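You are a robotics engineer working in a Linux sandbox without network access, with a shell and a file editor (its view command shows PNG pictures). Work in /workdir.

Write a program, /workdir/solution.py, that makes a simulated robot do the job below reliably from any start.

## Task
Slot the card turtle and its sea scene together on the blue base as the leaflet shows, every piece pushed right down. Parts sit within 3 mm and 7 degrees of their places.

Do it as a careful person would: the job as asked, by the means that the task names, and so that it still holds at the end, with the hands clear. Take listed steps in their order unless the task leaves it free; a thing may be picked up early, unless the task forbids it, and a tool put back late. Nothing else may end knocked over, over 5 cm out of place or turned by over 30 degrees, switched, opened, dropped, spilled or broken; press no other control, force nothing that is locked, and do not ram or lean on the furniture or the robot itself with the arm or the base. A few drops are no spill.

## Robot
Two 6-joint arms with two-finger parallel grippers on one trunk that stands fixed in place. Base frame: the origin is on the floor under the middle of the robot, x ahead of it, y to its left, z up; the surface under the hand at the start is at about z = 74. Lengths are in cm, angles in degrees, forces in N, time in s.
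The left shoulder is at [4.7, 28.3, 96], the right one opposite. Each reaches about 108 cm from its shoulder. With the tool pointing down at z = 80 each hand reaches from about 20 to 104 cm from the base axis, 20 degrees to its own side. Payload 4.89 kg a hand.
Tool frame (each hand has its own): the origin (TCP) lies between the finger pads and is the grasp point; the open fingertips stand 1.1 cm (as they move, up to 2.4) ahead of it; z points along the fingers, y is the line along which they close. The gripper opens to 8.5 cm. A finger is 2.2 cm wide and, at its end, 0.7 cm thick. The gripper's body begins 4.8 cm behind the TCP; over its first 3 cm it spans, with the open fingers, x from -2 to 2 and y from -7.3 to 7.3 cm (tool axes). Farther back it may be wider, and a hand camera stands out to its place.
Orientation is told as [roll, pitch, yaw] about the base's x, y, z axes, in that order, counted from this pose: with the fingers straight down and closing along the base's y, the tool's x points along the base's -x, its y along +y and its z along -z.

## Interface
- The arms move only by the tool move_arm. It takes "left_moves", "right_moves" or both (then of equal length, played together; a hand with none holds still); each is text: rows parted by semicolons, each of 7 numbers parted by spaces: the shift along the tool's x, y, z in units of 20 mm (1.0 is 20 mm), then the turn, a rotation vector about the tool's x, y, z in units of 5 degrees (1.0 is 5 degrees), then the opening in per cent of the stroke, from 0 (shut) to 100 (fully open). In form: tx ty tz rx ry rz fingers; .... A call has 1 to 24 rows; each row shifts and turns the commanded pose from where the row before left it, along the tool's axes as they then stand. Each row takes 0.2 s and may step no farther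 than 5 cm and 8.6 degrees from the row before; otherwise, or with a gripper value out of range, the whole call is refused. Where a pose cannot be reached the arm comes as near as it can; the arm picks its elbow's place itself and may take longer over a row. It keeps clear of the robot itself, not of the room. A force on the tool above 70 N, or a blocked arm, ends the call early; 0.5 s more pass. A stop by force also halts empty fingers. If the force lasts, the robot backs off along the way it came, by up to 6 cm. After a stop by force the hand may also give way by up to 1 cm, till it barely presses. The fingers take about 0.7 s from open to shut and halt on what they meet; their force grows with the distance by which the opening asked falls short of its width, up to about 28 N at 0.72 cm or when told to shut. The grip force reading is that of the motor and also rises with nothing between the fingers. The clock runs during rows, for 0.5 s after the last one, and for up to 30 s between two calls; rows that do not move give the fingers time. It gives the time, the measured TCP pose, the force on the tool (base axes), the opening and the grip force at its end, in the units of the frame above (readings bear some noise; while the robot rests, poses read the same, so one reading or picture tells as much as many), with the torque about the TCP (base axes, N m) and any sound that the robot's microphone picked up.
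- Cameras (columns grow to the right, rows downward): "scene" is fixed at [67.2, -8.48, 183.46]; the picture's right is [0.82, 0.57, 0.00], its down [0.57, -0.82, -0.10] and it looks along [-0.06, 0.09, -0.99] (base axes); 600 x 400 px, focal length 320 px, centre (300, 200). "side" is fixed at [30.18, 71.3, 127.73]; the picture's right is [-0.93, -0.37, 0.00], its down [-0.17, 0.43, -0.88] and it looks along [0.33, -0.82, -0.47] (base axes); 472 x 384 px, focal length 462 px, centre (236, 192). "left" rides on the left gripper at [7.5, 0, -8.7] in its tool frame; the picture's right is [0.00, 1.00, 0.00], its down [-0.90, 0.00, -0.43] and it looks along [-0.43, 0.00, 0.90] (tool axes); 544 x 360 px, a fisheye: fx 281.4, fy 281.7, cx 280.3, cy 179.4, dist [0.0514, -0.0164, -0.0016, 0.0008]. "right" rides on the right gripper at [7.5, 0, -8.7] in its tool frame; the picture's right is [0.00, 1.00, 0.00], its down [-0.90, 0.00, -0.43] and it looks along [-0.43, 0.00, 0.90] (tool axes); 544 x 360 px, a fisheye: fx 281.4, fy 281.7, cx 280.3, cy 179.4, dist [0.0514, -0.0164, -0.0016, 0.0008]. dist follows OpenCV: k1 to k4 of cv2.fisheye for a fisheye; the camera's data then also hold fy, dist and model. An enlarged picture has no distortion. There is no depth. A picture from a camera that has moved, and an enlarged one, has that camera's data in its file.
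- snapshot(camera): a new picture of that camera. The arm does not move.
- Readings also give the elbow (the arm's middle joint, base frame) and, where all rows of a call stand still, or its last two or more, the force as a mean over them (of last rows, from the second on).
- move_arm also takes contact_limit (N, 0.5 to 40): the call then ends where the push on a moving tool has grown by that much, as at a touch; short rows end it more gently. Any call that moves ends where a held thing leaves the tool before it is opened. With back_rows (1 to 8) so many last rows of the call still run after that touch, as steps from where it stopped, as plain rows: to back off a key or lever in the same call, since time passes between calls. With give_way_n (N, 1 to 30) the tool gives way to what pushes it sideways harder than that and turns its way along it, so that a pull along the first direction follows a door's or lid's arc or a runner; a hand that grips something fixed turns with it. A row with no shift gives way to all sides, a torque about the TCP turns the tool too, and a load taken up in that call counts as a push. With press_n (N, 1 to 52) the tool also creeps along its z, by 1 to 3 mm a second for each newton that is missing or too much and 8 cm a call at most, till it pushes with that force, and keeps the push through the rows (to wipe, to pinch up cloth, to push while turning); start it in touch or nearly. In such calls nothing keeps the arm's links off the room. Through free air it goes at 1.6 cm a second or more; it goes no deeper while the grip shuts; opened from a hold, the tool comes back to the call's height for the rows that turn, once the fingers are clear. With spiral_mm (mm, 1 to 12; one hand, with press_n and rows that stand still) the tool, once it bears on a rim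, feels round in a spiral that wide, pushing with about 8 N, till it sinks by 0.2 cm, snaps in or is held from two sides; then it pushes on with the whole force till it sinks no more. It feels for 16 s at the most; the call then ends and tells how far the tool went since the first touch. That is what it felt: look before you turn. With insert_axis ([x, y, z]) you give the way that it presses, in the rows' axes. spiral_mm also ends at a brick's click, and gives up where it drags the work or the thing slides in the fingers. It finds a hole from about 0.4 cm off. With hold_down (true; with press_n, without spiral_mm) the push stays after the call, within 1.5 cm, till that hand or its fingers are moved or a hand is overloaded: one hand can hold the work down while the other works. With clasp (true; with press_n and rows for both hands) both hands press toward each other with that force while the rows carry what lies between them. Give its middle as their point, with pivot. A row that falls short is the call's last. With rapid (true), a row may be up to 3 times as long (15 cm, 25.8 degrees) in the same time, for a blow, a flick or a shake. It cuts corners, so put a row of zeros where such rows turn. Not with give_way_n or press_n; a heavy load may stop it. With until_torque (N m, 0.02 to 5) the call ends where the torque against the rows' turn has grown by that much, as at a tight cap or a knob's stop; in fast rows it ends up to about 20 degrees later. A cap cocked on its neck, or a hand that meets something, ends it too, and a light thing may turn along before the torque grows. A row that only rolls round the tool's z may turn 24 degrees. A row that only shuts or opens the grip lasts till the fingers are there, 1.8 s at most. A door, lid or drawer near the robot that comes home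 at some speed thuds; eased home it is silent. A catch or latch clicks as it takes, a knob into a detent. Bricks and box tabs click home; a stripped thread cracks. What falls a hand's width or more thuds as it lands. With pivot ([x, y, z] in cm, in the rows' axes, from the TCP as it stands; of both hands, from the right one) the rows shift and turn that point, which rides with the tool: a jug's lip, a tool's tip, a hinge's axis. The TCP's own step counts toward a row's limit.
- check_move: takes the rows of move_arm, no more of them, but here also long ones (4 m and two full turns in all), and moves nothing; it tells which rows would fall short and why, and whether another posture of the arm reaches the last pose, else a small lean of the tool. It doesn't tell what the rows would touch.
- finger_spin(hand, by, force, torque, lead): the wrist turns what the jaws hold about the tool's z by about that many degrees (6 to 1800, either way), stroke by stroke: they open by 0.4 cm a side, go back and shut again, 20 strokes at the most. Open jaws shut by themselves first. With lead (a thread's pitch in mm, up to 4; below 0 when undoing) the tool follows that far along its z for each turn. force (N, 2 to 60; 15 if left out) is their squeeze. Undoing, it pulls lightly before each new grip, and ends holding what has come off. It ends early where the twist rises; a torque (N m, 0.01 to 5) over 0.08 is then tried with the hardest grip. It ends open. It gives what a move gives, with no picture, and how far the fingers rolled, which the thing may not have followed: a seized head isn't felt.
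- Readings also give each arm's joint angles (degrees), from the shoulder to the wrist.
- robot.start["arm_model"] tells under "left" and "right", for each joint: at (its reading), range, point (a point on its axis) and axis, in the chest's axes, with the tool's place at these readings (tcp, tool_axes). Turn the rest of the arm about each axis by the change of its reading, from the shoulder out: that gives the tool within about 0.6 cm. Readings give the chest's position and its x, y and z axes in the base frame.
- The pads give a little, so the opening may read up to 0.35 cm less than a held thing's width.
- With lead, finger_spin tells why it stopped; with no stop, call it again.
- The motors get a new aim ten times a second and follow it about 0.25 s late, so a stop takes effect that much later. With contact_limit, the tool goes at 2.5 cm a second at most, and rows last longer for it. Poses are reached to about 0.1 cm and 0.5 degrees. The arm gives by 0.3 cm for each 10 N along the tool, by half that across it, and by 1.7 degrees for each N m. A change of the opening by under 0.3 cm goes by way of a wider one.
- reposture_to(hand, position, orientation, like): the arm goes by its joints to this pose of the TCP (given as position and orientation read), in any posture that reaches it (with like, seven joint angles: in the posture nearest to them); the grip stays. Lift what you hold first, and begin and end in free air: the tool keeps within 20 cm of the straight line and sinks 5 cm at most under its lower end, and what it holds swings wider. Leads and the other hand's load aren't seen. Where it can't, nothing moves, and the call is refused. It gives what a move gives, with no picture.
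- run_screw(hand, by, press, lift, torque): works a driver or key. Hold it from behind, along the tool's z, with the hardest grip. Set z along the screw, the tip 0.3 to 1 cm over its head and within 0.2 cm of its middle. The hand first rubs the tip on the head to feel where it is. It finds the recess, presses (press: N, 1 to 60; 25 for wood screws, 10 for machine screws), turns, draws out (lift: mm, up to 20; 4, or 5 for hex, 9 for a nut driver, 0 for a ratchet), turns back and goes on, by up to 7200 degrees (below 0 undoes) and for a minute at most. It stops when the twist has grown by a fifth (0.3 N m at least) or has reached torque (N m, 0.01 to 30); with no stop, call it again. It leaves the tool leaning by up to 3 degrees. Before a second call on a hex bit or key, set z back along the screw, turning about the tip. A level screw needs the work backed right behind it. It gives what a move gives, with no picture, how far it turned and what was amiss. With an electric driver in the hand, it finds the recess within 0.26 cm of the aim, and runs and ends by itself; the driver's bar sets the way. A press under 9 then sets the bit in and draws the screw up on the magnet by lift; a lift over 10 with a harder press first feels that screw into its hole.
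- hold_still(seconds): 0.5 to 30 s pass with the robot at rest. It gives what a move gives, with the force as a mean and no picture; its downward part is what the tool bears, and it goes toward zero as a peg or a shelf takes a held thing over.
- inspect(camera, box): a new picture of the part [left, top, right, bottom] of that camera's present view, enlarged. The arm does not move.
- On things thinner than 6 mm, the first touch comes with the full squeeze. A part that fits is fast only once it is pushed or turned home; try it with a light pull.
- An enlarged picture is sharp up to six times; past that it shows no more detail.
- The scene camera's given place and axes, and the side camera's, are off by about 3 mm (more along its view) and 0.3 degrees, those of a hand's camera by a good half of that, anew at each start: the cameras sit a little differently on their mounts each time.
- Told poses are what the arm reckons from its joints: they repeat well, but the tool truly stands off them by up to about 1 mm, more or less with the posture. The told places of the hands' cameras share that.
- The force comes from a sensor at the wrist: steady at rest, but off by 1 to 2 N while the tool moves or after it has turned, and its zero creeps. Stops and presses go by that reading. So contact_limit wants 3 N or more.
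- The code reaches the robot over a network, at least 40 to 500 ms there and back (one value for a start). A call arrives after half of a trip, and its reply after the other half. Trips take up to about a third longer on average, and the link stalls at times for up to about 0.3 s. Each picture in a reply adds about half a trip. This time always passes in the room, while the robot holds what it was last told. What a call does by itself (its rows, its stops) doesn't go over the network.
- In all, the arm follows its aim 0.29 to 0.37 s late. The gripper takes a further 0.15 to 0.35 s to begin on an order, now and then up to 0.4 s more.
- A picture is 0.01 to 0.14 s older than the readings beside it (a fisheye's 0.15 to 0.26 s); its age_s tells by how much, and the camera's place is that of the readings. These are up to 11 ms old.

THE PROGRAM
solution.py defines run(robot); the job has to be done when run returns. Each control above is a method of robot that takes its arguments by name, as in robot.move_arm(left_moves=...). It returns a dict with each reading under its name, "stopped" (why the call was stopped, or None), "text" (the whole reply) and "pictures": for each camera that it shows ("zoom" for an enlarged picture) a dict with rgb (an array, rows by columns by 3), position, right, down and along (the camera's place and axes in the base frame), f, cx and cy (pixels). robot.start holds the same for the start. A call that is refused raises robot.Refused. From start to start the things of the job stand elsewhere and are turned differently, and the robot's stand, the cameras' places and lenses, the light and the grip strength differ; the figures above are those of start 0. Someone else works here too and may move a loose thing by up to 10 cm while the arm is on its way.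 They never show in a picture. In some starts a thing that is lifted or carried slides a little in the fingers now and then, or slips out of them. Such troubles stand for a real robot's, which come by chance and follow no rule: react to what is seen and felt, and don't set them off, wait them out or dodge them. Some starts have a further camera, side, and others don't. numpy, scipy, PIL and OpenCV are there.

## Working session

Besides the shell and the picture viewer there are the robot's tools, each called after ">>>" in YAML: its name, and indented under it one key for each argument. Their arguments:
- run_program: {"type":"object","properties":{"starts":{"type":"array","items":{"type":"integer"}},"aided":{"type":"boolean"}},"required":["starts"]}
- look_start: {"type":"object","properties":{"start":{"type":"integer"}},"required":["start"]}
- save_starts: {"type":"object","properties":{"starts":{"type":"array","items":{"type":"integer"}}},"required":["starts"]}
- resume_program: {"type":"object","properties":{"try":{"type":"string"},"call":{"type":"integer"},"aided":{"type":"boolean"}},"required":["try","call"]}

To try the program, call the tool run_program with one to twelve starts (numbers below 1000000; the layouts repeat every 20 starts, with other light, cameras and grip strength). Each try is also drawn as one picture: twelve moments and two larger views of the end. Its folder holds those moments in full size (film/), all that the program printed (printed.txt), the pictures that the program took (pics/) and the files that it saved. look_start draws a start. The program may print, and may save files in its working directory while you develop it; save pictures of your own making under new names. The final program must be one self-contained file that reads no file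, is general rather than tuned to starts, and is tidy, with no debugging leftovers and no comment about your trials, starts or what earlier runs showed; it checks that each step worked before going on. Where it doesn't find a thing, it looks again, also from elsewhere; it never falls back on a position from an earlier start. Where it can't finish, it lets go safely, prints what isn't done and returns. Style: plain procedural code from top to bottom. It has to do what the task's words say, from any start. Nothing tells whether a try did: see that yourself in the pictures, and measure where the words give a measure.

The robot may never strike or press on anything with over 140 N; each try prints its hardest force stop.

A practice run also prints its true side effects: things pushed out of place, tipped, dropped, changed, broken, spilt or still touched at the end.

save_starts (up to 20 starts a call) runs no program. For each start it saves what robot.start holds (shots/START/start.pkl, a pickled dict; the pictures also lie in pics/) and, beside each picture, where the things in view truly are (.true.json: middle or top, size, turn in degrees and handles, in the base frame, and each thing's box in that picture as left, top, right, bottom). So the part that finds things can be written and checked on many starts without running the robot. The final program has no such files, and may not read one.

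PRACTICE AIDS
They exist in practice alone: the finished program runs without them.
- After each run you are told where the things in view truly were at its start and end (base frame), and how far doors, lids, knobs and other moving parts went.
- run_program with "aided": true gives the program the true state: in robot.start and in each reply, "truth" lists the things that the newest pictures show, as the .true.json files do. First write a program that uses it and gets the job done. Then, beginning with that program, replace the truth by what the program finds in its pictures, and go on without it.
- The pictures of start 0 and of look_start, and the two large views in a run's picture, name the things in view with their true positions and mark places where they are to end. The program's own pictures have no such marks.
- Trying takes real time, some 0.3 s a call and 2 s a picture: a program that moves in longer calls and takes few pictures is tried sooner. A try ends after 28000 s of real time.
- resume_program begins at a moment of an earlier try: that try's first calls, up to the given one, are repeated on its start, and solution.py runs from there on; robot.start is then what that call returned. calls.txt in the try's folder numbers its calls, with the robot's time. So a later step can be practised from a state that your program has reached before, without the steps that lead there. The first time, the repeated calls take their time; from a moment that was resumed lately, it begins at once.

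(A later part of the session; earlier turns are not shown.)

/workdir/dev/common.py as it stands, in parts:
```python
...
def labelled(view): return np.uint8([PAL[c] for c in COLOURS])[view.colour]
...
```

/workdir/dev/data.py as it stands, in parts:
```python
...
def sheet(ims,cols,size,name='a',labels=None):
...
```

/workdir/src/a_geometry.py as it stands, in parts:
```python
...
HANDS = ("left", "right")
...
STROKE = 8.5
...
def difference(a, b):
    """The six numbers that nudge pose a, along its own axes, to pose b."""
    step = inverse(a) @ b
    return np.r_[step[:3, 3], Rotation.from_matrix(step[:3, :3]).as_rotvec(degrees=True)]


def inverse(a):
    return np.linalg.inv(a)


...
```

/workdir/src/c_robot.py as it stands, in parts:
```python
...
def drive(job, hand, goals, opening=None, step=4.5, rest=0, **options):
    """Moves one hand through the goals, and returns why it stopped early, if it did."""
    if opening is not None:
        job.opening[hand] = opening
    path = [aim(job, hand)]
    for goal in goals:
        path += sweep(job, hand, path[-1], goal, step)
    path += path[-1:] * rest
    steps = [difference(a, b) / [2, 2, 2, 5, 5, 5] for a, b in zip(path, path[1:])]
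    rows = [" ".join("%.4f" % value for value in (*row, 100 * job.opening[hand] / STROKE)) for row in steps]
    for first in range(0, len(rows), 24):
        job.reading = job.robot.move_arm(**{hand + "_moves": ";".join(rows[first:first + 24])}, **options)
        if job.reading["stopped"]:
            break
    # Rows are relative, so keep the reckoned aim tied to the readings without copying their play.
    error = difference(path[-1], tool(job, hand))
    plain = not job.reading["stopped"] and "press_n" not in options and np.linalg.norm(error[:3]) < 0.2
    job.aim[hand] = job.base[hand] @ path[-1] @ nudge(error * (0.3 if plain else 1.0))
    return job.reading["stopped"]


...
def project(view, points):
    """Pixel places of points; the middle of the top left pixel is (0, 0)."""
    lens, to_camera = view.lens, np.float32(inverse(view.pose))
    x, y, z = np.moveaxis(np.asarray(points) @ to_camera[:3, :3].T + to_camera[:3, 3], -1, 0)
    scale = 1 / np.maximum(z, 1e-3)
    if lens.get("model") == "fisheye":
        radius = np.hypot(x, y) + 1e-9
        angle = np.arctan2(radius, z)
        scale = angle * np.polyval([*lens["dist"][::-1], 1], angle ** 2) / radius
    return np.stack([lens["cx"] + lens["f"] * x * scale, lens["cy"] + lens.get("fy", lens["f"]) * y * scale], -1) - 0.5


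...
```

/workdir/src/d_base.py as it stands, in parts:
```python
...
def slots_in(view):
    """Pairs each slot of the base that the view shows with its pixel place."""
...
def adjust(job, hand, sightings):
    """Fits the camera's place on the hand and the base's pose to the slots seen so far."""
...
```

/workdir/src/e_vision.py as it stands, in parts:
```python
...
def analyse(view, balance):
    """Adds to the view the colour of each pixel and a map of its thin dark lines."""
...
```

```bash
cd /workdir; head -c 9000 runs/013_start7/printed.txt
```

```text
  28 left [63.95  2.12 76.55] [ 0.04  0.    0.    0.01 -0.02 -0.15]
  56 right [63.89  2.17 76.  ] [-0.08 -0.02 -0.    0.08  0.   -0.06]
 100 survey missing [] 18
 100 == short rib [0. 3.] v18 real 140
 112   fit find_in_slot short rib [-0.02  0.    0.06 -1.34 -0.04  0.  ] q 1.38 s 0.81 v18
 134   fit observe short rib [ 0.02 -0.28  0.    0.    0.    0.21] q 1.61 s 0.90 v19
 141   pressed left -0.24 False [ 0.02 -0.07  0.24 -0.11  0.24  0.22]
 145   fit looks_seated short rib [ 0.06 -0.27  0.   -0.81  0.   -0.06] q 1.61 s 1.08 v20
 145   NOT SEATED? short rib
 167   search [0. 3. 1.] v23 q 0.93 s 0.29 mid [0.01 3.14 2.66] at [0.   3.06 0.11] u[ 1.  0. -0.] n[ 0.   -1.    0.03] [(array([0.18, 3.01, 2.9 ]), 0)]
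 196   search [0.01 3.14 2.66] v27 q 1.24 s 0.33 mid [0.03 2.95 3.07] at [0.03 2.96 0.51] u[ 1.  0. -0.] n[ 0. -1. -0.] [(array([0.18, 3.01, 2.9 ]), 0)]
 196   plan right cost 0.09 width 0.3 depth 3.40 lean 0 tip [ 0.    2.71 -0.  ] ax [ 0. -1. -0.] open 2.0
 196   straighten
 208   took [ 0.03 -0.   -0.    0.38  0.08  0.02] 0.32 [1.8, -0.2, 0.6]
 212   pressed left 0.49 False [ 0.04  0.05 -0.49  0.32 -0.16 -0.1 ]
 234   search [0. 3. 1.] v30 q 0.93 s 0.29 mid [0.02 3.13 2.66] at [0.02 3.04 0.11] u[ 1.  0. -0.] n[ 0.   -1.    0.03] [(array([0.08, 3.01, 2.9 ]), 0)]
 263   search [0.02 3.13 2.66] v34 q 1.23 s 0.33 mid [0.02 2.96 3.02] at [0.01 2.97 0.46] u[ 1. -0. -0.] n[-0. -1. -0.] [(array([0.08, 3.01, 2.9 ]), 0)]
 263   plan left cost 0.09 width 0.3 depth 3.40 lean 0 tip [ 0.    2.71 -0.  ] ax [ 0. -1. -0.] open 2.0
 263   straighten
 283   took [ 0.01 -0.06  0.03 -0.23  0.05  0.22] 0.27 [1.8, -0.8, -0.2]
 287   pressed left 0.44 False [-0.06  0.   -0.44  0.03  0.18  0.01]
 314   search [0. 3. 1.] v37 q 0.93 s 0.29 mid [0.01 3.13 2.66] at [0.   3.05 0.1 ] u[ 1. -0. -0.] n[-0.   -1.    0.03] [(array([0.18, 3.01, 2.9 ]), 0)]
 343   search [0.01 3.13 2.66] v41 q 1.23 s 0.33 mid [0.04 2.94 3.02] at [0.03 2.95 0.46] u[ 1. -0. -0.] n[-0. -1. -0.] [(array([0.18, 3.01, 2.9 ]), 0)]
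 343   plan right cost 0.19 width 0.3 depth 3.40 lean 0 tip [ 1.    2.71 -0.  ] ax [ 0. -1. -0.] open 2.0
 355   took [-0.02 -0.04 -0.03  0.23 -0.05  0.1 ] 0.27 [1.8, 0.2, 0.5]
 359   off ['build', 'insert', 'travel'] right [0.98 3.04 8.03] [ 0.03  0.04 -0.47 -0.14 -0.22 -0.08]
 360   off ['build', 'insert', 'travel'] right [0.98 3.04 8.03] [-0.   -0.12 -0.47 -0.04  0.08 -0.09]
 364   fit observe short rib [ 0.24 -2.76 -0.    0.    0.    0.22] q 1.36 s 0.82 v42
 366   off ['build', 'insert'] right [ 0.78  3.04 10.8 ] [-0.05  0.13  1.   -0.04  0.01 -0.09]
 371   pressed left -0.04 False [0.11 0.05 0.04 0.16 0.11 0.01]
 375   fit looks_seated short rib [ 0.17 -0.29  0.   -0.83  0.   -0.01] q 1.58 s 1.06 v43
 375   NOT SEATED? short rib
 396   search [0. 3. 1.] v46 q 0.92 s 0.29 mid [0.11 3.18 2.66] at [0.1 3.1 0.1] u[ 1.  0. -0.] n[ 0.   -1.    0.03] [(array([0.18, 3.01, 2.9 ]), 0)]
 426   search [0.11 3.18 2.66] v50 q 1.22 s 0.32 mid [0.12 2.95 3.04] at [0.11 2.96 0.48] u[ 1.  0. -0.] n[ 0. -1. -0.] [(array([0.18, 3.01, 2.9 ]), 0)]
 426   plan right cost 0.19 width 0.3 depth 3.40 lean 0 tip [ 1.    2.71 -0.  ] ax [ 0. -1. -0.] open 2.0
 439   took [ 0.   -0.02  0.05  0.12 -0.2   0.09] 0.32 [2.6, 0.8, 0.2]
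 447   fit observe short rib [ 0.01 -0.63 -0.   -0.    0.    0.32] q 1.63 s 0.91 v51
 454   pressed left -0.19 False [ 0.08 -0.03  0.19  0.18 -0.05  0.02]
 459   fit looks_seated short rib [ 0.12 -0.23  0.   -0.81  0.    0.02] q 1.60 s 1.08 v52
 459   NOT SEATED? short rib
 480   search [0. 3. 1.] v55 q 0.93 s 0.29 mid [0.05 3.16 2.67] at [0.05 3.09 0.11] u[ 1.  0. -0.] n[ 0.   -1.    0.03] [(array([0.18, 3.01, 2.9 ]), 0)]
 509   search [0.05 3.16 2.67] v59 q 1.22 s 0.32 mid [0.08 2.97 3.04] at [0.08 2.98 0.48] u[ 1.  0. -0.] n[ 0. -1. -0.] [(array([0.18, 3.01, 2.9 ]), 0)]
 509   plan right cost 0.19 width 0.3 depth 3.40 lean 0 tip [ 1.    2.71 -0.  ] ax [ 0. -1. -0.] open 2.0
 522   took [ 0.03  0.02 -0.03  0.34 -0.13  0.21] 0.27 [2.6, -0.1, 0.0]
 531   fit observe short rib [ 0.02 -0.67 -0.    0.    0.    0.35] q 1.66 s 0.92 v60
 538   pressed left 0.08 False [ 0.1   0.01 -0.08  0.16 -0.19  0.2 ]
 542   fit looks_seated short rib [ 0.13 -0.23  0.   -0.98  0.   -0.03] q 1.60 s 1.08 v61
 542   NOT SEATED? short rib
 564   search [0. 3. 1.] v64 q 0.92 s 0.29 mid [0.08 3.17 2.66] at [0.07 3.07 0.1 ] u[ 1.  0. -0.] n[ 0.   -1.    0.04] [(array([0.18, 3.01, 2.9 ]), 0)]
 593   search [0.08 3.17 2.66] v68 q 1.23 s 0.32 mid [0.1  2.97 3.05] at [0.09 2.98 0.49] u[ 1.  0. -0.] n[ 0. -1. -0.] [(array([0.18, 3.01, 2.9 ]), 0)]
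 593   plan right cost 0.19 width 0.3 depth 3.40 lean 0 tip [ 1.    2.71 -0.  ] ax [ 0. -1. -0.] open 2.0
 605   took [ 0.   -0.   -0.05  0.14  0.11  0.02] 0.32 [1.8, -0.2, -0.2]
 614   fit observe short rib [ 0.   -0.68  0.    0.    0.    0.33] q 1.66 s 0.92 v69
 621   pressed left -0.17 False [ 0.09 -0.01  0.17  0.05 -0.16 -0.01]
 625   fit looks_seated short rib [ 0.16 -0.26  0.   -1.07  0.    0.01] q 1.60 s 1.08 v70
 625   NOT SEATED? short rib
 647   search [0. 3. 1.] v73 q 0.92 s 0.29 mid [0.11 3.17 2.66] at [0.1  3.09 0.1 ] u[ 1.  0. -0.] n[ 0.   -1.    0.03] [(array([0.18, 3.01, 2.9 ]), 0)]
 676   search [0.11 3.17 2.66] v77 q 1.24 s 0.33 mid [0.14 2.96 3.03] at [0.13 2.97 0.47] u[ 1.  0. -0.] n[ 0. -1. -0.] [(array([0.18, 3.01, 2.9 ]), 0)]
 676   plan right cost 0.19 width 0.3 depth 3.40 lean 0 tip [ 1.    2.71 -0.  ] ax [ 0. -1. -0.] open 2.0
 689   took [ 0.04 -0.01 -0.05  0.33  0.39 -0.02] 0.27 [1.2, 0.0, -0.2]
 697   fit observe short rib [-0.02 -0.61 -0.   -0.    0.    0.38] q 1.67 s 0.93 v78
 704   pressed left -0.15 False [ 0.02 -0.03  0.15 -0.24  0.02  0.43]
 709   fit looks_seated short rib [ 0.08 -0.25  0.   -0.96  0.   -0.05] q 1.57 s 1.06 v79
 709   NOT SEATED? short rib
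 731   search [0. 3. 1.] v82 q 0.91 s 0.28 mid [0.04 3.14 2.66] at [0.04 3.05 0.11] u[ 1. -0. -0.] n[-0.   -1.    0.03] [(array([0.18, 3.01, 2.9 ]), 0)]
 760   search [0.04 3.14 2.66] v86 q 1.24 s 0.33 mid [0.06 2.95 3.  ] at [0.05 2.96 0.44] u[ 1. -0. -0.] n[-0. -1. -0.] [(array([0.18, 3.01, 2.9 ]), 0)]
 760   plan right cost 0.19 width 0.3 depth 3.40 lean 0 tip [ 1.    2.71 -0.  ] ax [ 0. -1. -0.] open 2.0
 773   took [ 0.06 -0.07 -0.03  0.04  0.09  0.17] 0.27 [1.1, 0.4, 0.1]
 782   fit observe short rib [-0.03 -0.58  0.   -0.    0.    0.33] q 1.65 s 0.92 v87
 789   pressed left -0.16 False [-0.01  0.02  0.16  0.15  0.17 -0.25]
 793   fit looks_seated short rib [ 0.1  -0.24  0.   -0.84  0.    0.05] q 1.60 s 1.08 v88
 793   NOT SEATED? short rib
 815   search [0. 3. 1.] v91 q 0.93 s 0.29 mid [0.05 3.14 2.66] at [0.04 3.06 0.1 ] u[ 1.    0.01 -0.  ] n[ 0.01 -1.    0.03] [(array([0.18, 3.01, 2.9 ]), 0)]
 843   search [0.05 3.14 2.66] v95 q 1.24 s 0.33 mid [0.08 2.96 3.01] at [0.07 2.97 0.45] u[ 1.  0. -0.] n[ 0. -1. -0.] [(array([0.18, 3.01, 2.9 ]), 0)]
 843   plan right cost 0.19 width 0.3 depth 3.40 lean 0 tip [ 1.    2.71 -0.  ] ax [ 0. -1. -0.] open 2.0
 855   took [ 0.03 -0.04 -0.03  0.04 -0.16  0.04] 0.27 [1.8, 0.0, 0.2]
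 864   fit observe short rib [-0.05 -0.59  0.   -0.    0.    0.4 ] q 1.67 s 0.93 v96
 871   pressed left -0.16 False [ 0.03 -0.01  0.16  0.16  0.09  0.17]
 875   fit looks_seated short rib [ 0.07 -0.24  0.   -0.91  0.   -0.06] q 1.59 s 1.07 v97
 875 == long rib [0. 0.] v98 real 1148
 880   fit find_in_slot long rib [-0.01  0.    0.01 -0.03 -0.06  0.  ] q 1.25 s 0.72 v98
 904   fit observe long rib [-0.07  0.31  0.   -0.   -0.    0.02] q 1.75 s 0.91 v99
 912   pressed left 0.27 False [-0.05  0.01 -0.27  0.1  -0.09  0.13]
 916   fit looks_seated long rib [ 0.03  0.28  0.   -0.32  0.    0.09] q 1.96 s 1.06 v100
 916   NOT SEATED? long rib
 937   search [0. 0. 1.] v103 q 0.93 s 0.24 mid [0.13 0.07 3.2 ] at [0.1  0.07 0.29] u[ 1.    0.   -0.01] n[ 0. -1. -0.] [(array([0.17, 0.11, 3.2 ]), 0)]
 967   search [0.13 0.07 3.2 ] v107 q 1.10 s 0.26 mid [0.08 0.03 3.33] at [0.07 0.04 0.41] u[ 1.  0. -0.] n[ 0. -1. -0.] [(array([0.17, 0.11, 3.2 ]), 0)]
 967   plan left cost 0.56 width 0.3 depth 3.40 lean 0 tip [-0.5   3.51 -0.  ] ax [ 0. -1. -0.] open 2.0
 967   straighten
 989   took [ 0.    0.02 -0.03  0.31  0.22  0.05] 0.27 [-1.9, -0.3, -0.2]
 993   pressed left 0.42 False [-0.07  0.01 -0.42 -0.11  0.02 -0.02]
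1019   search [0. 0. 1.] v110 q 0.93 s 0.24 mid [0.04 0.06 3.22] at [0.04 0.07 0.3 ] u[1. 0. 0.] n[ 0.   -1.   -0.01] [(array([0.17, 0.11, 3.2 ]), 0)]
1049   search [0.04 0.06 3.22] v114 q 1.13 s 0.27 mid [0.05 0.   3.38] at [0.05 0.02 0.46] u[1. 0. 0.] n[ 0.   -1.   -0.01] [(array([0.17, 0.11, 3.2 ]), 0)]
1049   plan right cost 0.51 width 0.3 depth 3.40 lean 0 tip [ 0.    3.51 -0.  ] ax [ 0. -1. -0.] open 2.0
1049   straighten
1062   took [-0.01  0.02  0.09  0.17  0.01  0.2 ] 0.27 [-0.3, 0.0, -0.1]
1067   pressed left 0.45 False [ 0.05 -0.02 -0.45  0.23  0.02 -0.19]
1088   search [0. 0. 1.] v117 q 0.93 s 0.24 mid [0.05 0.01 3.24] at [0.04 0.02 0.32] u[ 1.  0. -0.] n[ 0. -1. -0.] [(array([0.17, 0.01, 3.2 ]), 0)]
1118   search [0.05 0.01 3.2
```

```bash
cd /workdir && head -c 9000 runs/013_start10/printed.txt; ls runs/013_start19 runs/013_start19/pics runs/013_start5
```

```text
  30 left [73.96  1.97 76.5 ] [-0. -0.  0. -0. -0. -0.]
  58 right [74.06  1.92 76.  ] [ 0.02 -0.04  0.    0.    0.01  0.  ]
 102 survey missing [] 18
 102 == short rib [0. 3.] v18 real 143
 113   fit find_in_slot short rib [-0.02  0.    0.07 -0.72 -0.06 -0.  ] q 1.39 s 0.80 v18
 134   fit observe short rib [ 0.02  0.05  0.   -0.   -0.    0.15] q 2.05 s 1.09 v19
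 140   pressed left -0.01 False [ 0.06 -0.01  0.01  0.01 -0.1   0.23]
 145   fit looks_seated short rib [ 0.02  0.06  0.   -0.15  0.   -0.19] q 1.86 s 1.25 v20
 145 == long rib [0. 0.] v21 real 199
 149   fit find_in_slot long rib [-0.02  0.    0.08 -0.43  0.02  0.  ] q 1.43 s 0.82 v21
 174   fit observe long rib [ 0.03  0.06 -0.   -0.    0.   -0.26] q 1.75 s 0.89 v22
 180   pressed left -0.03 False [-0.02  0.03  0.03 -0.2  -0.2   0.03]
 184   fit looks_seated long rib [ 0.04  0.08  0.   -0.19  0.   -0.07] q 1.87 s 1.03 v23
 184 == short rib [ 0. -3.] v24 real 253
 190   fit find_in_slot short rib [ 0.    0.    0.08 -0.8  -0.08  0.  ] q 1.58 s 0.89 v24
 211   fit observe short rib [ 0.    0.07  0.   -0.    0.   -0.13] q 3.10 s 0.60 v25
 216   pressed left -0.06 False [ 0.01 -0.    0.06  0.   -0.1  -0.07]
 221   fit looks_seated short rib [-0.01  0.02  0.   -0.59  0.   -0.17] q 1.92 s 0.89 v26
 221 == large arch [0. 0.] v27 real 299
 226   fit find_in_slot large arch [-0.02  0.    0.06 -0.41 -0.03 -0.  ] q 1.86 s 0.94 v27
 251   fit observe large arch [-0.05 -0.01  0.   -0.    0.   -0.08] q 2.15 s 1.54 v28
 262   pressed left -0.01 False [ 0.02 -0.07  0.02 -0.1  -0.2   0.03]
 278   fit looks_seated large arch [ 0.06  0.07  0.   -0.37  0.    0.16] q 1.63 s 1.01 v29
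 278 == medium arch [-2.7  0. ] v30 real 382
 282   fit find_in_slot medium arch [ 0.02  0.    0.03 -0.29 -0.07  0.  ] q 1.87 s 0.94 v30
 304   fit observe medium arch [ 0.01  0.02  0.    0.    0.   -0.08] q 2.18 s 1.48 v31
 312   pressed left 0.02 False [-0.06  0.   -0.01  0.1  -0.2  -0.07]
 322   fit looks_seated medium arch [ 0.02 -0.15  0.    0.31  0.    0.07] q 1.63 s 0.52 v32
 322 == medium arch [2.7 0. ] v33 real 443
 327   fit find_in_slot medium arch [ 0.01  0.   -0.01 -0.55  0.04 -0.  ] q 1.86 s 0.95 v33
 350   fit observe medium arch [-0.12  0.04  0.   -0.   -0.    0.4 ] q 2.32 s 1.48 v34
 358   pressed left -0.02 False [ 0.02 -0.02  0.02  0.1  -0.19 -0.17]
 368   fit looks_seated medium arch [ 0.01 -0.01  0.   -0.28  0.    0.28] q 2.57 s 0.80 v35
 368 == small arch [-5.4  0. ] v36 real 506
 373   fit find_in_slot small arch [ 0.02  0.    0.07 -0.66  0.11  0.  ] q 1.90 s 0.93 v36
 396   fit observe small arch [ 0.02  0.01  0.    0.   -0.   -0.3 ] q 2.51 s 1.50 v37
 404   pressed left 0.02 False [ 0.04  0.02 -0.03  0.3  -0.2   0.13]
 414   fit looks_seated small arch [-0.08 -0.17  0.    0.71  0.    0.  ] q 0.21 s 0.09 v38
 414   NOT SEATED? small arch
 437   search [-5.4  0.   1. ] v41 q 0.58 s 0.09 mid [-1.61 -1.08  1.88] at [ 0.65 -0.85  3.35] u[ 0.14  0.92 -0.36] n[-0.53  0.38  0.76] []
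 466   search [-1.61 -1.08  1.88] v45 q 0.55 s 0.08 mid [-3.54 -0.3   4.02] at [-0.84 -0.5   4.06] u[0.07 0.98 0.17] n[-0.03 -0.17  0.99] [(array([-2.88, -0.06,  3.5 ]), 0)]
 466   plan None
 466   shove
small arch: the fingers cannot get at it
 488   search [-3.54 -0.3   1.  ] v48 q 0.56 s 0.08 mid [-2.86 -1.23  4.2 ] at [-4.4  -0.96  2.  ] u[-0.07  0.98  0.16] n[ 0.82  0.15 -0.55] [(array([-2.88, -0.06,  3.5 ]), 0)]
 517   search [-2.86 -1.23  4.2 ] v52 q 0.45 s 0.07 mid [-3.34 -0.74  4.29] at [-0.65 -0.62  4.48] u[ 0.06 -0.98 -0.19] n[ 0.06  0.2  -0.98] [(array([-2.88, -0.06,  3.5 ]), 0)]
 517   plan None
 517   shove
small arch: the fingers cannot get at it
 539   search [-3.34 -0.74  1.  ] v55 q 0.67 s 0.10 mid [-0.96 -0.83  1.58] at [-3.08 -0.68 -0.08] u[0.06 1.   0.01] n[ 0.62 -0.03 -0.79] [(array([-0.08, -0.06,  3.2 ]), 0)]
 568   search [-0.96 -0.83  1.58] v59 q 0.57 s 0.09 mid [-3.35 -0.26  4.07] at [-0.66 -0.3   3.84] u[0.02 1.   0.03] n[ 0.08 -0.03  1.  ] [(array([-2.88, -0.06,  3.5 ]), 0)]
 568   plan None
 568   shove
small arch: the fingers cannot get at it
 590   search [-3.35 -0.26  1.  ] v62 q 0.59 s 0.09 mid [-3.53 -1.26  4.81] at [-1.45 -0.16  6.13] u[ 0.42 -0.9   0.08] n[ 0.48  0.14 -0.87] [(array([-2.88, -0.06,  3.5 ]), 0)]
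 618   search [-3.53 -1.26  4.81] v66 q 0.50 s 0.08 mid [-3.46  0.13  4.13] at [-0.9  -0.73  4.14] u[-0.32 -0.94 -0.09] n[ 0.03  0.08 -1.  ] [(array([-2.88, -0.06,  3.5 ]), 0)]
 618   plan None
 618   shove
small arch: the fingers cannot get at it
 641   search [-3.46  0.13  1.  ] v69 q 0.59 s 0.09 mid [-1.34 -0.93  2.07] at [-3.4  -0.72  0.35] u[-0.05  0.98  0.17] n[ 0.64  0.16 -0.75] [(array([-0.08, -0.06,  3.2 ]), 0)]
 670   search [-1.34 -0.93  2.07] v73 q 0.49 s 0.07 mid [-3.41 -0.32  3.84] at [-0.8  -0.77  3.29] u[0.21 0.95 0.22] n[ 0.16 -0.26  0.95] [(array([-2.88, -0.06,  3.5 ]), 0)]
 670   plan None
 670   shove
small arch: the fingers cannot get at it
 692   search [-3.41 -0.32  1.  ] v76 q 0.63 s 0.09 mid [-1.33 -0.75  1.06] at [ 0.94 -0.51  2.5 ] u[ 0.04 -0.99  0.1 ] n[ 0.54 -0.07 -0.84] []
 720   search [-1.33 -0.75  1.06] v80 q 0.71 s 0.11 mid [-3.74  0.02  4.26] at [-1.05  0.    4.45] u[0.01 1.   0.  ] n[-0.07 -0.    1.  ] [(array([-2.88, -0.06,  3.5 ]), 0)]
 720   plan None
 720   shove
small arch: the fingers cannot get at it
 742   search [-3.74  0.02  1.  ] v83 q 0.52 s 0.08 mid [-3.57 -1.13  4.28] at [-1.07 -0.57  5.12] u[ 0.23 -0.97 -0.05] n[ 0.29  0.12 -0.95] [(array([-2.88, -0.06,  3.5 ]), 0)]
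 771   search [-3.57 -1.13  4.28] v87 q 0.50 s 0.08 mid [-3.4  -0.24  3.83] at [-0.72 -0.58  3.73] u[-0.13 -0.98 -0.12] n[-0.02  0.12 -0.99] [(array([-2.88, -0.06,  3.5 ]), 0)]
 771   plan None
 771   shove
small arch: the fingers cannot get at it
 794   search [-3.4  -0.24  1.  ] v90 q 0.56 s 0.08 mid [-3.44 -1.23  4.13] at [-0.92 -0.53  4.79] u[-0.3   0.94  0.14] n[-0.2  -0.2   0.96] [(array([-2.88, -0.06,  3.5 ]), 0)]
 822   search [-3.44 -1.23  4.13] v94 q 0.51 s 0.08 mid [-3.54 -0.3   3.92] at [-0.84 -0.39  4.06] u[0.03 1.   0.08] n[-0.05 -0.07  1.  ] [(array([-2.88, -0.06,  3.5 ]), 0)]
 822   plan None
 822   shove
small arch: the fingers cannot get at it
 844   search [-3.54 -0.3   1.  ] v97 q 0.67 s 0.10 mid [-3.55 -1.1   4.25] at [-1.05 -0.59  5.12] u[-0.22  0.97  0.08] n[-0.3  -0.14  0.94] [(array([-2.88, -0.06,  3.5 ]), 0)]
 873   search [-3.55 -1.1   4.25] v101 q 0.50 s 0.08 mid [-3.49  0.15  4.19] at [-0.92 -0.68  4.18] u[-0.31 -0.95 -0.11] n[ 0.03  0.11 -0.99] [(array([-2.88, -0.06,  3.5 ]), 0)]
 873   plan None
 873   shove
small arch: the fingers cannot get at it
 894   search [-3.49  0.15  1.  ] v104 q 0.56 s 0.08 mid [-1.5  -0.44  1.63] at [-0.42  1.56  3.09] u[ 0.55 -0.66  0.5 ] n[ 0.73  0.1  -0.67] []
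 923   search [-1.5  -0.44  1.63] v108 q 0.63 s 0.09 mid [-3.75  0.02  4.27] at [-1.06  0.01  4.48] u[ 0.  1. -0.] n[-0.08  0.    1.  ] [(array([-2.88, -0.06,  3.5 ]), 0)]
 923   plan None
 923   shove
small arch: the fingers cannot get at it
 945   search [-3.75  0.02  1.  ] v111 q 0.60 s 0.09 mid [-0.99 -0.29  1.03] at [0.4  1.82 1.98] u[ 0.7  -0.62  0.35] n[ 0.5   0.07 -0.87] []
 974   search [-0.99 -0.29  1.03] v115 q 0.67 s 0.10 mid [-3.74  0.    4.27] at [-1.04 -0.01  4.46] u[0.01 1.   0.  ] n[-0.07 -0.    1.  ] [(array([-2.88, -0.06,  3.5 ]), 0)]
 974   plan None
 974   shove
small arch: the fingers cannot get at it
 996   search [-3.74  0.    1.  ] v118 q 0.64 s 0.10 mid [-3.47 -1.19  4.18] at [-0.95 -0.55  4.9 ] u[ 0.28 -0.95 -0.14] n[ 0.22  0.2  -0.95] [(array([-2.88, -0.06,  3.5 ]), 0)]
1024   search [-3.47 -1.19  4.18] v122 q 0.45 s 0.07 mid [-3.45  0.14  4.26] at [-0.91 -0.76  4.3 ] u[0.33 0.94 0.07] n[-0.04 -0.07  1.  ] [(array([-2.88, -0.06,  3.5 ]), 0)]
1024   plan None
1024   shove
small arch: the fingers cannot get at it
1046   search [-3.45  0.14  1.  ] v125 q 0.54 s 0.08 mid [-3.53 -1.02  4.03] at [-0.93 -0.53  4.59] u[ 0.21 -0.97 -0.12] n[ 0.18  0.16 -0.97] [(array([-2.88, -0.06,  3.5 ]), 0)]
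1075   search [-3.53 -1.02  4.03] v129 q 0.51 s 0.08 mid [-3.5  -0.28  3.96] at [-0.81 -0.53  4.02] u[0.09 0.98 0.15] n[-0.04 -0.15  0.99] [(array([-2.88, -0.06,  3.5 ]), 0)]
1075   plan None
1075   shove
small arch: the fingers cannot get at it
1075 FAILED small arch
1075 == small arch [5.4 0. ] v130 real 1337
1082   fit find_in_slot small arch [-0.    0.    0.01 -1.06 -0.2   0.  ] q 1.76 s 0.87 v130
1106   fit observe small arch [-0.08  0.04  0.   -0.   -0.    0.04] q 2.26 s 1.41 v131
1116   pressed left -0.03 False [-0.01  0.04  0.03  0.1  -0.01  0.03]
1126   fit looks_seated small arch [ 0.18 -0.17  0.   -3.07  0.    0.58] q 0.51 s 0.21 v132
1126   NOT SEATED? small arch
1148   search [5.4 0.  1. ] v135 q 0.56 s 0.08 mid [ 2.66 -0.95  3.04] at [ 0.07 -0.86  3.79] u[-0.07 -0.99 -0.11] n[ 0.27 -0.12  0.95] [(array([2.62, 0.04, 3.5 ]), 0)]
1177   search [ 2.66 -0.95  3.04] v139 q 0.33 s 0.05 mid [4.   0.43 1.17] at [ 3.6   1.95 -1.02] u[0.15 0.82 0.55] n[ 0.98 -0.04 -0.21] []
1201   search [-29   0   1] v142 q 0.55 s 0.08 mid [-21.45  -0runs/013_start19:
calls.txt
film
film.png
pics
printed.txt
solution.py
v000.pkl
v001.pkl
v002.pkl
v003.pkl
v004.pkl
v005.pkl
v006.pkl

runs/013_start19/pics:
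000_left.json
000_left.png
000_right.json
000_right.png
000_scene.json
000_scene.png
000_side.json
000_side.png
003_scene.json
003_scene.png
005_zoom.json
005_zoom.png
008_zoom.json
008_zoom.png
010_zoom.json
010_zoom.png
013_zoom.json
013_zoom.png
015_zoom.json
015_zoom.png
018_zoom.json
018_zoom.png
027_zoom.json
027_zoom.png

runs/013_start5:
calls.txt
film
film.png
pics
printed.txt
solution.py
v000.pkl
v001.pkl
v002.pkl
v003.pkl
v004.pkl
v005.pkl
v006.pkl
v007.pkl
v008.pkl
v009.pkl
v010.pkl
v011.pkl
v012.pkl
```

```bash
cd /workdir && grep -v "search\|fit observe\|took\|NOT SEATED\|fit looks\|plan " runs/013_start7/printed.txt | sed -n 18,110p | cut -c1-200; cat dev/common.py dev/data.py dev/t_cal.py
```

```text
 704   pressed left -0.15 False [ 0.02 -0.03  0.15 -0.24  0.02  0.43]
 789   pressed left -0.16 False [-0.01  0.02  0.16  0.15  0.17 -0.25]
 871   pressed left -0.16 False [ 0.03 -0.01  0.16  0.16  0.09  0.17]
 875 == long rib [0. 0.] v98 real 1148
 880   fit find_in_slot long rib [-0.01  0.    0.01 -0.03 -0.06  0.  ] q 1.25 s 0.72 v98
 912   pressed left 0.27 False [-0.05  0.01 -0.27  0.1  -0.09  0.13]
 967   straighten
 993   pressed left 0.42 False [-0.07  0.01 -0.42 -0.11  0.02 -0.02]
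1049   straighten
1067   pressed left 0.45 False [ 0.05 -0.02 -0.45  0.23  0.02 -0.19]
1147   pressed left -0.15 False [-0.01  0.01  0.15 -0.01  0.01  0.19]
1151 == short rib [ 0. -3.] v124 real 1526
1155   fit find_in_slot short rib [-0.01  0.    0.07 -0.74 -0.05  0.  ] q 1.38 s 0.78 v124
1184   pressed left 0.25 False [-0.01 -0.01 -0.25  0.   -0.06  0.13]
1243   straighten
1259   pressed left -0.28 False [-0.04  0.04  0.28  0.44  0.15 -0.  ]
1313   straighten
1333   pressed left 0.42 False [ 0.02  0.05 -0.42  0.38 -0.09  0.2 ]
1388 == large arch [0. 0.] v148 real 1814
1398   fit find_in_slot large arch [-0.02  0.   -0.05 -0.39 -0.07 -0.  ] q 1.83 s 0.92 v148
1434   pressed left 0.28 False [ 0.01 -0.03 -0.28  0.17 -0.16  0.03]
1497   straighten
1521   pressed left -0.34 False [ 0.   -0.06  0.34 -0.17  0.09 -0.15]
1575   straighten
1599   pressed left -0.33 False [-0.03 -0.03  0.33 -0.32 -0.02 -0.02]
1698   pressed left 0.28 False [ 0.03 -0.07 -0.29 -0.01 -0.24  0.03]
1761 == medium arch [-2.7  0. ] v181 real 2314
1770   fit find_in_slot medium arch [-0.04  0.    0.04 -0.31  0.07  0.  ] q 1.83 s 0.93 v181
1815   pressed left 0.32 False [ 0.11  0.02 -0.31 -0.07 -0.36  0.13]
1877   straighten
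1893   pressed left -0.36 False [-0.03  0.03  0.37 -0.16  0.15 -0.22]
1947   straighten
1966   pressed left -0.35 False [-0.03 -0.02  0.34 -0.02  0.19 -0.06]
2014 == medium arch [2.7 0. ] v205 real 2623
2021   fit find_in_slot medium arch [-0.01  0.   -0.03 -1.    0.26  0.  ] q 1.82 s 0.94 v205
2056   pressed left -0.22 False [ 0.13  0.06  0.21  0.07 -0.29  0.02]
2118   straighten
2138   pressed left 0.37 False [-0.01 -0.   -0.37 -0.26 -0.11 -0.42]
2187   straighten
2204   pressed left 0.41 False [-0.04 -0.01 -0.41  0.24  0.05 -0.29]
2299   pressed left 5.91 False [ 0.07 -0.14 -5.91  0.02  0.01 -0.04]
2320   pressed left 5.68 True [ 0.2   0.91 -5.68  0.03  0.28 -0.84]
2344   pressed left 5.77 True [ 0.42  0.31 -5.77 -0.17 -0.39 -1.94]
medium arch: it does not go in
2360   pressed left 5.82 False [ 0.07 -0.08 -5.84 -0.68 -1.06 -0.24]
2385   pressed left 5.83 True [-0.16 -0.09 -5.83 -0.39 -0.09  0.86]
2409   pressed left 5.82 True [ 0.49  0.21 -5.81  0.09  0.24  1.66]
medium arch: it does not go in
2412   put_down
medium arch: the right hand has no clear way
2412   put_down
medium arch: the right hand has no clear way
2412   put_down
medium arch: the right hand has no clear way
2412   put_down
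medium arch: the right hand has no clear way
2412   put_down
medium arch: the right hand has no clear way
2412   put_down
medium arch: the right hand has no clear way
2412   put_down
medium arch: the right hand has no clear way
2412   put_down
medium arch: the right hand has no clear way
2412   put_down
medium arch: the right hand has no clear way
2412   put_down
Stopped: the right hand has no clear way
Not in place: medium arch, small arch, small arch, head, tail, large flipper, small flipper, large flipper, small flipper, sign, seaweed, seaweed, coral, starfish, fish



real 3385.3831889629364
import sys; sys.path.insert(0,'/workdir/dev')
from data import *
import glob as _g
for _f in sorted(_g.glob('/workdir/src/*.py')): exec(compile(open(_f).read(),_f,'exec'))
P = [('long', 'left', 11.6, 32.9, 0, 0, 4.6, 0), ('short', 'left', 0, 32.7, -3, 0, 3.9, 0), ('short', 'right', 0, -32.7, 3, 0, 3.9, 0),
     ('large', 'left', 5.8, 32.7, 0, 0, 4.2, 1.5), ('medium', 'left', -5.8, 33.3, 0, 2.7, 3.9, 1.5), ('medium', 'right', -5.8, -32.3, 0, -2.7, 3.9, -1.5),
     ('small', 'left', -11.6, 32.3, 0, 5.4, 2.7, 1.5), ('small', 'right', -11.6, -31.9, 0, -5.4, 2.7, -1.5),
     ('head', 'left', 5.8, 21.25, 0, 10.1, 4.2, 0.4), ('tail', 'right', -11.6, -23.15, 0, -9.6, 0.9, 0),
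     ('lflip', 'left', -5.8, 22.25, -7.3, 4.6, 1.7, 0), ('sflip', 'right', -5.8, -21.85, -7.3, -5.0, 1.1, 0),
     ('lflip', 'right', 5.8, -25.35, 7.3, 4.6, 1.7, 0), ('sflip', 'left', -11.6, 23.4, 7.3, -5.0, 1.1, 0),
     ('sign', 'right', 11.6, -32.9, 10.1, 0, 9.0, 0), ('weed', 'left', 11.6, 19.7, 10.1, 10.8, 6.8, 0), ('weed', 'right', 11.6, -22.3, 10.1, -10.8, 6.8, 0),
     ('star', 'left', 0, 20.85, -10.1, 10.8, 1.9, 0), ('coral', 'right', 5.8, -33.3, -10.1, -0.4, 2.0, 0), ('fish', 'right', 0, -20.9, -10.1, -10.6, 1.9, 0)]
LONG={'long':'long rib','short':'short rib','large':'large arch','medium':'medium arch','small':'small arch','head':'head','tail':'tail','lflip':'large flipper','sflip':'small flipper','sign':'sign','weed':'seaweed','star':'starfish','coral':'coral','fish':'fish'}
def rack_pose(k):
    nm,h,rx,ry=P[k][:4]; return shift(-ry,rx,-1.0 if abs(P[k][7])>1 else 0)@turn('x',90)
def face(view,T,ur,vr,res,side=0.15):
    g=plane_grid(np.arange(*ur,res),np.arange(vr[1],vr[0],-res))+(0,0,side); return sample(view.rgb,project(view,place(T,g)))
def gridded(im,ur,vr,res):
    im=im.copy()
    for u in range(int(np.ceil(ur[0])),int(ur[1])+1):
        for v in range(int(np.ceil(vr[0])),int(vr[1])+1): cv2.circle(im,(int(round((u-ur[0])/res)),int(round((vr[1]-v)/res))),1,(255,0,255) if u and v else (255,255,255),-1)
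    return im
def balanced(run):
    A=views(run)
    for h in HANDS:
        c=np.mean([np.median(sample(d['view'].rgb,project(d['view'],plane_grid(np.arange(-10,10,1.),np.arange(-9,9,1.)))).reshape(-1,3),0) for d in A if d['tag']=='cal' and d['hand']==h],0)
        for d in A:
            if d['hand']==h: d['balance']=np.array(BASE_BLUE)/c
    return A
def overlay(view,kind,T,im=None,col=(255,0,255)):
    im=view.rgb.copy() if im is None else im; side=np.sign(place(inverse(T),view.pose[:3,3])[2])*0.15
    for p in project(view,place(T,kind.lines+(0,0,side))): cv2.circle(im,(int(p[0]*16),int(p[1]*16)),12,col,-1,cv2.LINE_AA,4)
    cv2.polylines(im,[np.int32(project(view,place(T,kind.outline+(0,0,side)))*16)],True,(0,0,255),1,cv2.LINE_AA,4); return im
def target_pose(k):
    nm,h,rx,ry,px,py,tip,off=P[k]; return shift(-py,px,0)@turn('z',90*(abs(off)>1))@UPRIGHT
PAL=dict(dark=(0,0,0),teal=(0,150,150),green=(0,110,0),lime=(150,230,60),yellow=(240,220,0),orange=(255,130,0),brown=(120,50,20),red=(255,0,0),pink=(255,130,200),purple=(130,0,220),white=(230,230,230),wood=(200,180,140),blue=(110,170,230),pale=(128,128,128))
def labelled(view): return np.uint8([PAL[c] for c in COLOURS])[view.colour]
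def fake_job(x0=64,y0=0,done=0):
    st=pickle.load(open('/workdir/shots/0/start.pkl','rb'))
    job=SimpleNamespace(robot=SimpleNamespace(start=st),reading=dict(st),base=dict.fromkeys(HANDS,shift(x0,y0,76.3)@turn('z',-90)),opening=dict.fromkeys(HANDS,1.0),aim={},arm={h:measure_arm(st,h) for h in HANDS},
        mount={h:inverse(told_pose(st,h))@camera_pose(st['pictures'][h]) for h in HANDS},pieces=[])
    order=[2,0,1,3,4,5,6,7,8,9,12,13,10,11,14,15,16,18,17,19]
    for i,(k,(name,x,y)) in enumerate(zip(order,LEAFLET)):
        kind=KINDS[name]; T=shift(x,y,0)@turn('z',0 if kind.tab else 90)@UPRIGHT
        if name=='small flipper': k=11 if y>0 else 13
        job.pieces.append(SimpleNamespace(kind=kind,place=T,pose=T if i<done else rack_pose(k),standing=True,failed=[],hand=None,grip=None))
    for h in HANDS: fake_set(job,h,shift(37*SIDE[h],-14,25)@pointing_down(0))
    return job
def fake_set(job,h,T):
    W=job.base[h]@T; job.aim[h]=W; job.reading[h+'_position']=W[:3,3]; job.reading[h+'_orientation']=Rotation.from_matrix(W[:3,:3]@np.diag([-1.,1,-1])).as_euler('xyz',degrees=True)
import sys,pickle,glob,time,json
from PIL import Image
import cv2, numpy as np
from types import SimpleNamespace
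np.set_printoptions(precision=2,suppress=True,linewidth=170)
def views(run,tag=''):
    out=[]
    for f in sorted(glob.glob(f'/workdir/runs/{run}/v*.pkl')):
        d=pickle.load(open(f,'rb'))
        if d['tag'].startswith(tag): d['view']=SimpleNamespace(**d['view']); d['run']=run; d['file']=f; out.append(d)
    return out
def sheet(ims,cols,size,name='a',labels=None):
    T=[]
    for i,im in enumerate(ims):
        s=size/max(im.shape[:2]); im=cv2.resize(im,None,fx=s,fy=s,interpolation=cv2.INTER_AREA); t=np.zeros((size,size,3),'uint8'); t[:im.shape[0],:im.shape[1]]=im[:size,:size]
        if labels: cv2.putText(t,labels[i],(3,14),0,0.45,(0,0,0),3); cv2.putText(t,labels[i],(3,14),0,0.45,(255,255,0),1)
        T.append(t)
    while len(T)%cols: T.append(np.zeros((size,size,3),'uint8'))
    Image.fromarray(np.vstack([np.hstack(T[i:i+cols]) for i in range(0,len(T),cols)])).save(f'/workdir/pics/{name}.png')
import sys,pickle,time; sys.path.insert(0,'/workdir/dev')
for f in ('a_geometry','b_kit','c_robot','d_base'): exec(open(f'/workdir/src/{f}.py').read())
np.set_printoptions(precision=3,suppress=True,linewidth=150)
for k in range(20):
    s=pickle.load(open(f'/workdir/shots/{k}/start.pkl','rb')); b=base_in(s['pictures']['scene'])
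    print(k, None if b is None else (b[:3,3], np.degrees(np.arctan2(b[1,0],b[0,0]))))
job=SimpleNamespace(base={h:shift(64.5,-8.4,76)@turn('z',-88) for h in HANDS},mount_error={h:np.eye(4) for h in HANDS})
for h in HANDS:
    S=[]
    for k in range(8):
        p=pickle.load(open(f'/workdir/runs/006_start0/{h}_{k}.pkl','rb')); t=camera_pose(p)
        v=SimpleNamespace(rgb=p['rgb'],lens=p,told=t,pose=inverse(job.base[h])@t@job.mount_error[h])
        t0=time.time(); pr=slots_in(v); S.append((v,pr)); t1=time.time(); m=adjust(job,h,S)
        print(h,len(pr),round(m,2),difference(shift(64,-8,76.3)@turn('z',-90),job.base[h]),difference(np.eye(4),job.mount_error[h]),round(t1-t0,2),round(time.time()-t1,2))
```

View /workdir/runs/013_start7/film.png

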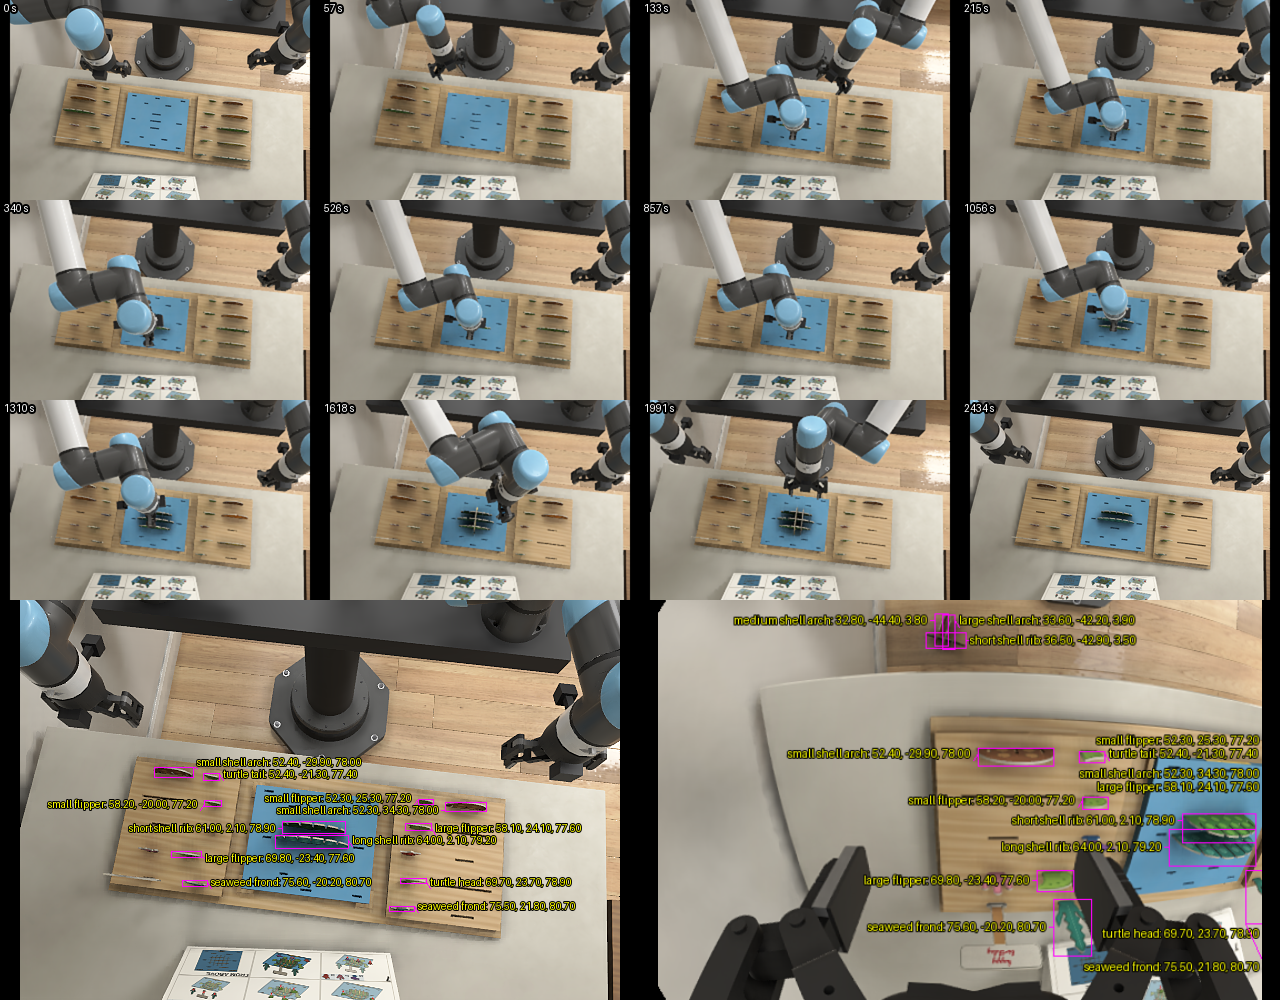

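```bash
cd /workdir && python - <<'EOF'
import re
s=open('src/c_robot.py').read()
s=s.replace('''    lens, to_camera = view.lens, np.float32(inverse(view.pose))
    x, y, z = np.moveaxis(np.asarray(points) @ to_camera[:3, :3].T + to_camera[:3, 3], -1, 0)''','''    lens, points = view.lens, np.asarray(points)
    to_camera = inverse(view.pose).astype(np.result_type(points, np.float32))
    x, y, z = np.moveaxis(points @ to_camera[:3, :3].T + to_camera[:3, 3], -1, 0)''')
s=s.replace("        job.opening[hand] = opening\n","        job.opening[hand] = min(opening, STROKE)\n")
open('src/c_robot.py','w').write(s)
EOF
cat > dev/t_recal.py <<'EOF'
exec(open('/workdir/dev/common.py').read())
def load(run,i):
    d=pickle.load(open(f'/workdir/runs/{run}/v{i:03d}.pkl','rb')); d['view']=SimpleNamespace(**d['view']); return d
def recal(run,verbose=False):
    A=[load(run,i) for i in range(13) if glob.glob(f'/workdir/runs/{run}/v{i:03d}.pkl')]
    job=SimpleNamespace(base=dict(A[0]['state']['base']),mount_error={h:np.eye(4) for h in HANDS})
    for h in HANDS:
        S=[]
        for d in A:
            if d['hand']!=h or 'calib' not in d['tag']: continue
            v=d['view']; v.pose=inverse(job.base[h])@v.told@job.mount_error[h]; pr=slots_in(v)
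            if len(pr)>=9: S.append((v,pr)); m=adjust(job,h,S)
            if verbose: print(run,h,len(pr),round(m,2),job.base[h][:3,3],difference(np.eye(4),job.mount_error[h]))
    return job
if __name__=='__main__':
    for r in (5,7,10,19): recal(f'013_start{r}',True)
EOF
python dev/t_recal.py
cat > dev/e6.py <<'EOF'
__name__='x'
exec(open('/workdir/dev/t_recal.py').read())
ims=[]
for i,k in ((29,'large arch'),(32,'medium arch'),(37,'small arch'),(38,'small arch'),(132,'small arch'),(44,'small arch')):
    d=load('013_start10',i); v=d['view']; analyse(v,d['balance']); ims+=[v.rgb,labelled(v)]
sheet(ims,4,400)
EOF
python dev/e6.py
```

```text
013_start5 left 15 0.11 [68.87 -2.91 76.89] [-0.   -0.    0.    0.08 -0.05 -0.01]
013_start5 left 15 0.22 [68.95 -3.   76.88] [-0.05  0.06  0.02  0.07 -0.12 -0.02]
013_start5 left 15 0.23 [68.94 -2.98 76.55] [-0.04 -0.03  0.35  0.06 -0.12 -0.06]
013_start5 left 15 0.25 [68.94 -3.01 76.48] [-0.04 -0.03  0.42  0.1  -0.12 -0.06]
013_start5 left 15 0.23 [68.94 -3.01 76.49] [-0.04 -0.03  0.42  0.08 -0.12 -0.07]
013_start5 left 13 0.24 [68.94 -3.01 76.49] [-0.03 -0.03  0.43  0.09 -0.13 -0.08]
013_start5 right 15 0.18 [68.74 -3.28 76.46] [-0.   -0.   -0.    0.01  0.17  0.04]
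013_start5 right 15 0.24 [69.09 -3.   76.52] [ 0.22  0.3   0.03 -0.03  0.27  0.03]
013_start5 right 15 0.24 [69.08 -3.01 76.36] [ 0.22  0.28  0.19 -0.    0.26  0.03]
013_start5 right 15 0.25 [69.08 -2.99 76.31] [0.25 0.3  0.24 0.04 0.25 0.01]
013_start5 right 15 0.21 [69.08 -2.99 76.31] [0.23 0.29 0.25 0.03 0.25 0.  ]
013_start5 right 11 0.22 [69.08 -2.99 76.31] [ 0.24  0.3   0.25  0.05  0.25 -0.01]
013_start7 left 15 0.12 [63.94  2.09 76.61] [ 0.   -0.   -0.   -0.02  0.02  0.01]
013_start7 left 15 0.19 [63.97  2.08 76.59] [-0.02  0.03  0.01 -0.02  0.04  0.01]
013_start7 left 15 0.23 [63.96  2.09 76.42] [-0.01 -0.03  0.16 -0.05  0.03  0.03]
013_start7 left 15 0.26 [63.96  2.07 76.37] [-0.01 -0.    0.22  0.01  0.04 -0.05]
013_start7 left 15 0.25 [63.95  2.07 76.38] [-0.02  0.01  0.21  0.02  0.03 -0.05]
013_start7 left 11 0.25 [63.96  2.07 76.38] [-0.01  0.    0.21  0.    0.02 -0.04]
013_start7 right 15 0.09 [64.01  2.23 76.19] [-0.   -0.    0.    0.   -0.05 -0.01]
013_start7 right 15 0.18 [63.89  2.15 76.19] [-0.09 -0.1  -0.02  0.   -0.01  0.01]
013_start7 right 15 0.19 [63.89  2.15 76.26] [-0.1  -0.1  -0.09 -0.01 -0.01  0.08]
013_start7 right 15 0.23 [63.91  2.12 76.33] [-0.11 -0.09 -0.17 -0.   -0.01  0.01]
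013_start7 right 15 0.25 [63.9   2.14 76.34] [-0.1  -0.09 -0.18 -0.03 -0.02  0.02]
013_start7 right 13 0.25 [63.9   2.14 76.35] [-0.1  -0.08 -0.19 -0.02 -0.01  0.01]
013_start10 left 15 0.14 [73.92  1.97 76.57] [ 0.   -0.   -0.    0.12 -0.01 -0.  ]
013_start10 left 15 0.22 [73.99  1.99 76.59] [ 0.04  0.03  0.01  0.06 -0.05 -0.02]
013_start10 left 15 0.23 [73.97  2.   76.5 ] [ 0.05 -0.    0.1   0.04 -0.02 -0.24]
013_start10 left 15 0.28 [73.96  1.99 76.48] [ 0.05  0.01  0.14  0.09 -0.04 -0.17]
013_start10 left 15 0.24 [73.96  2.   76.48] [ 0.03 -0.    0.13  0.07 -0.01 -0.18]
013_start10 left 13 0.24 [73.95  2.   76.46] [ 0.04  0.    0.15  0.09 -0.02 -0.22]
013_start10 right 15 0.12 [74.01  1.86 76.07] [ 0.   -0.    0.    0.02 -0.06 -0.02]
013_start10 right 15 0.19 [74.05  1.92 76.07] [ 0.04  0.02  0.01 -0.01 -0.01 -0.01]
013_start10 right 15 0.2 [74.05  1.93 76.19] [ 0.04  0.04 -0.11 -0.01 -0.03  0.01]
013_start10 right 15 0.21 [74.05  1.91 76.24] [ 0.05  0.06 -0.16  0.02 -0.05 -0.02]
013_start10 right 15 0.21 [74.05  1.92 76.25] [ 0.05  0.06 -0.16  0.   -0.05 -0.02]
013_start10 right 11 0.24 [74.06  1.91 76.24] [ 0.06  0.07 -0.16  0.02 -0.06 -0.02]
013_start19 left 15 0.17 [54.27  7.08 76.19] [ 0.    0.   -0.   -0.08  0.26  0.04]
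013_start19 left 15 0.26 [54.04  7.03 76.16] [-0.03 -0.18 -0.03 -0.    0.23  0.05]
013_start19 left 15 0.26 [54.04  7.04 76.32] [-0.04 -0.16 -0.17 -0.01  0.23  0.1 ]
013_start19 left 15 0.26 [54.04  7.05 76.35] [-0.04 -0.17 -0.2  -0.01  0.24  0.05]
013_start19 left 15 0.25 [54.04  7.04 76.37] [-0.02 -0.15 -0.2  -0.02  0.2   0.07]
013_start19 left 13 0.26 [54.05  7.04 76.37] [-0.02 -0.14 -0.2  -0.01  0.17  0.1 ]
```

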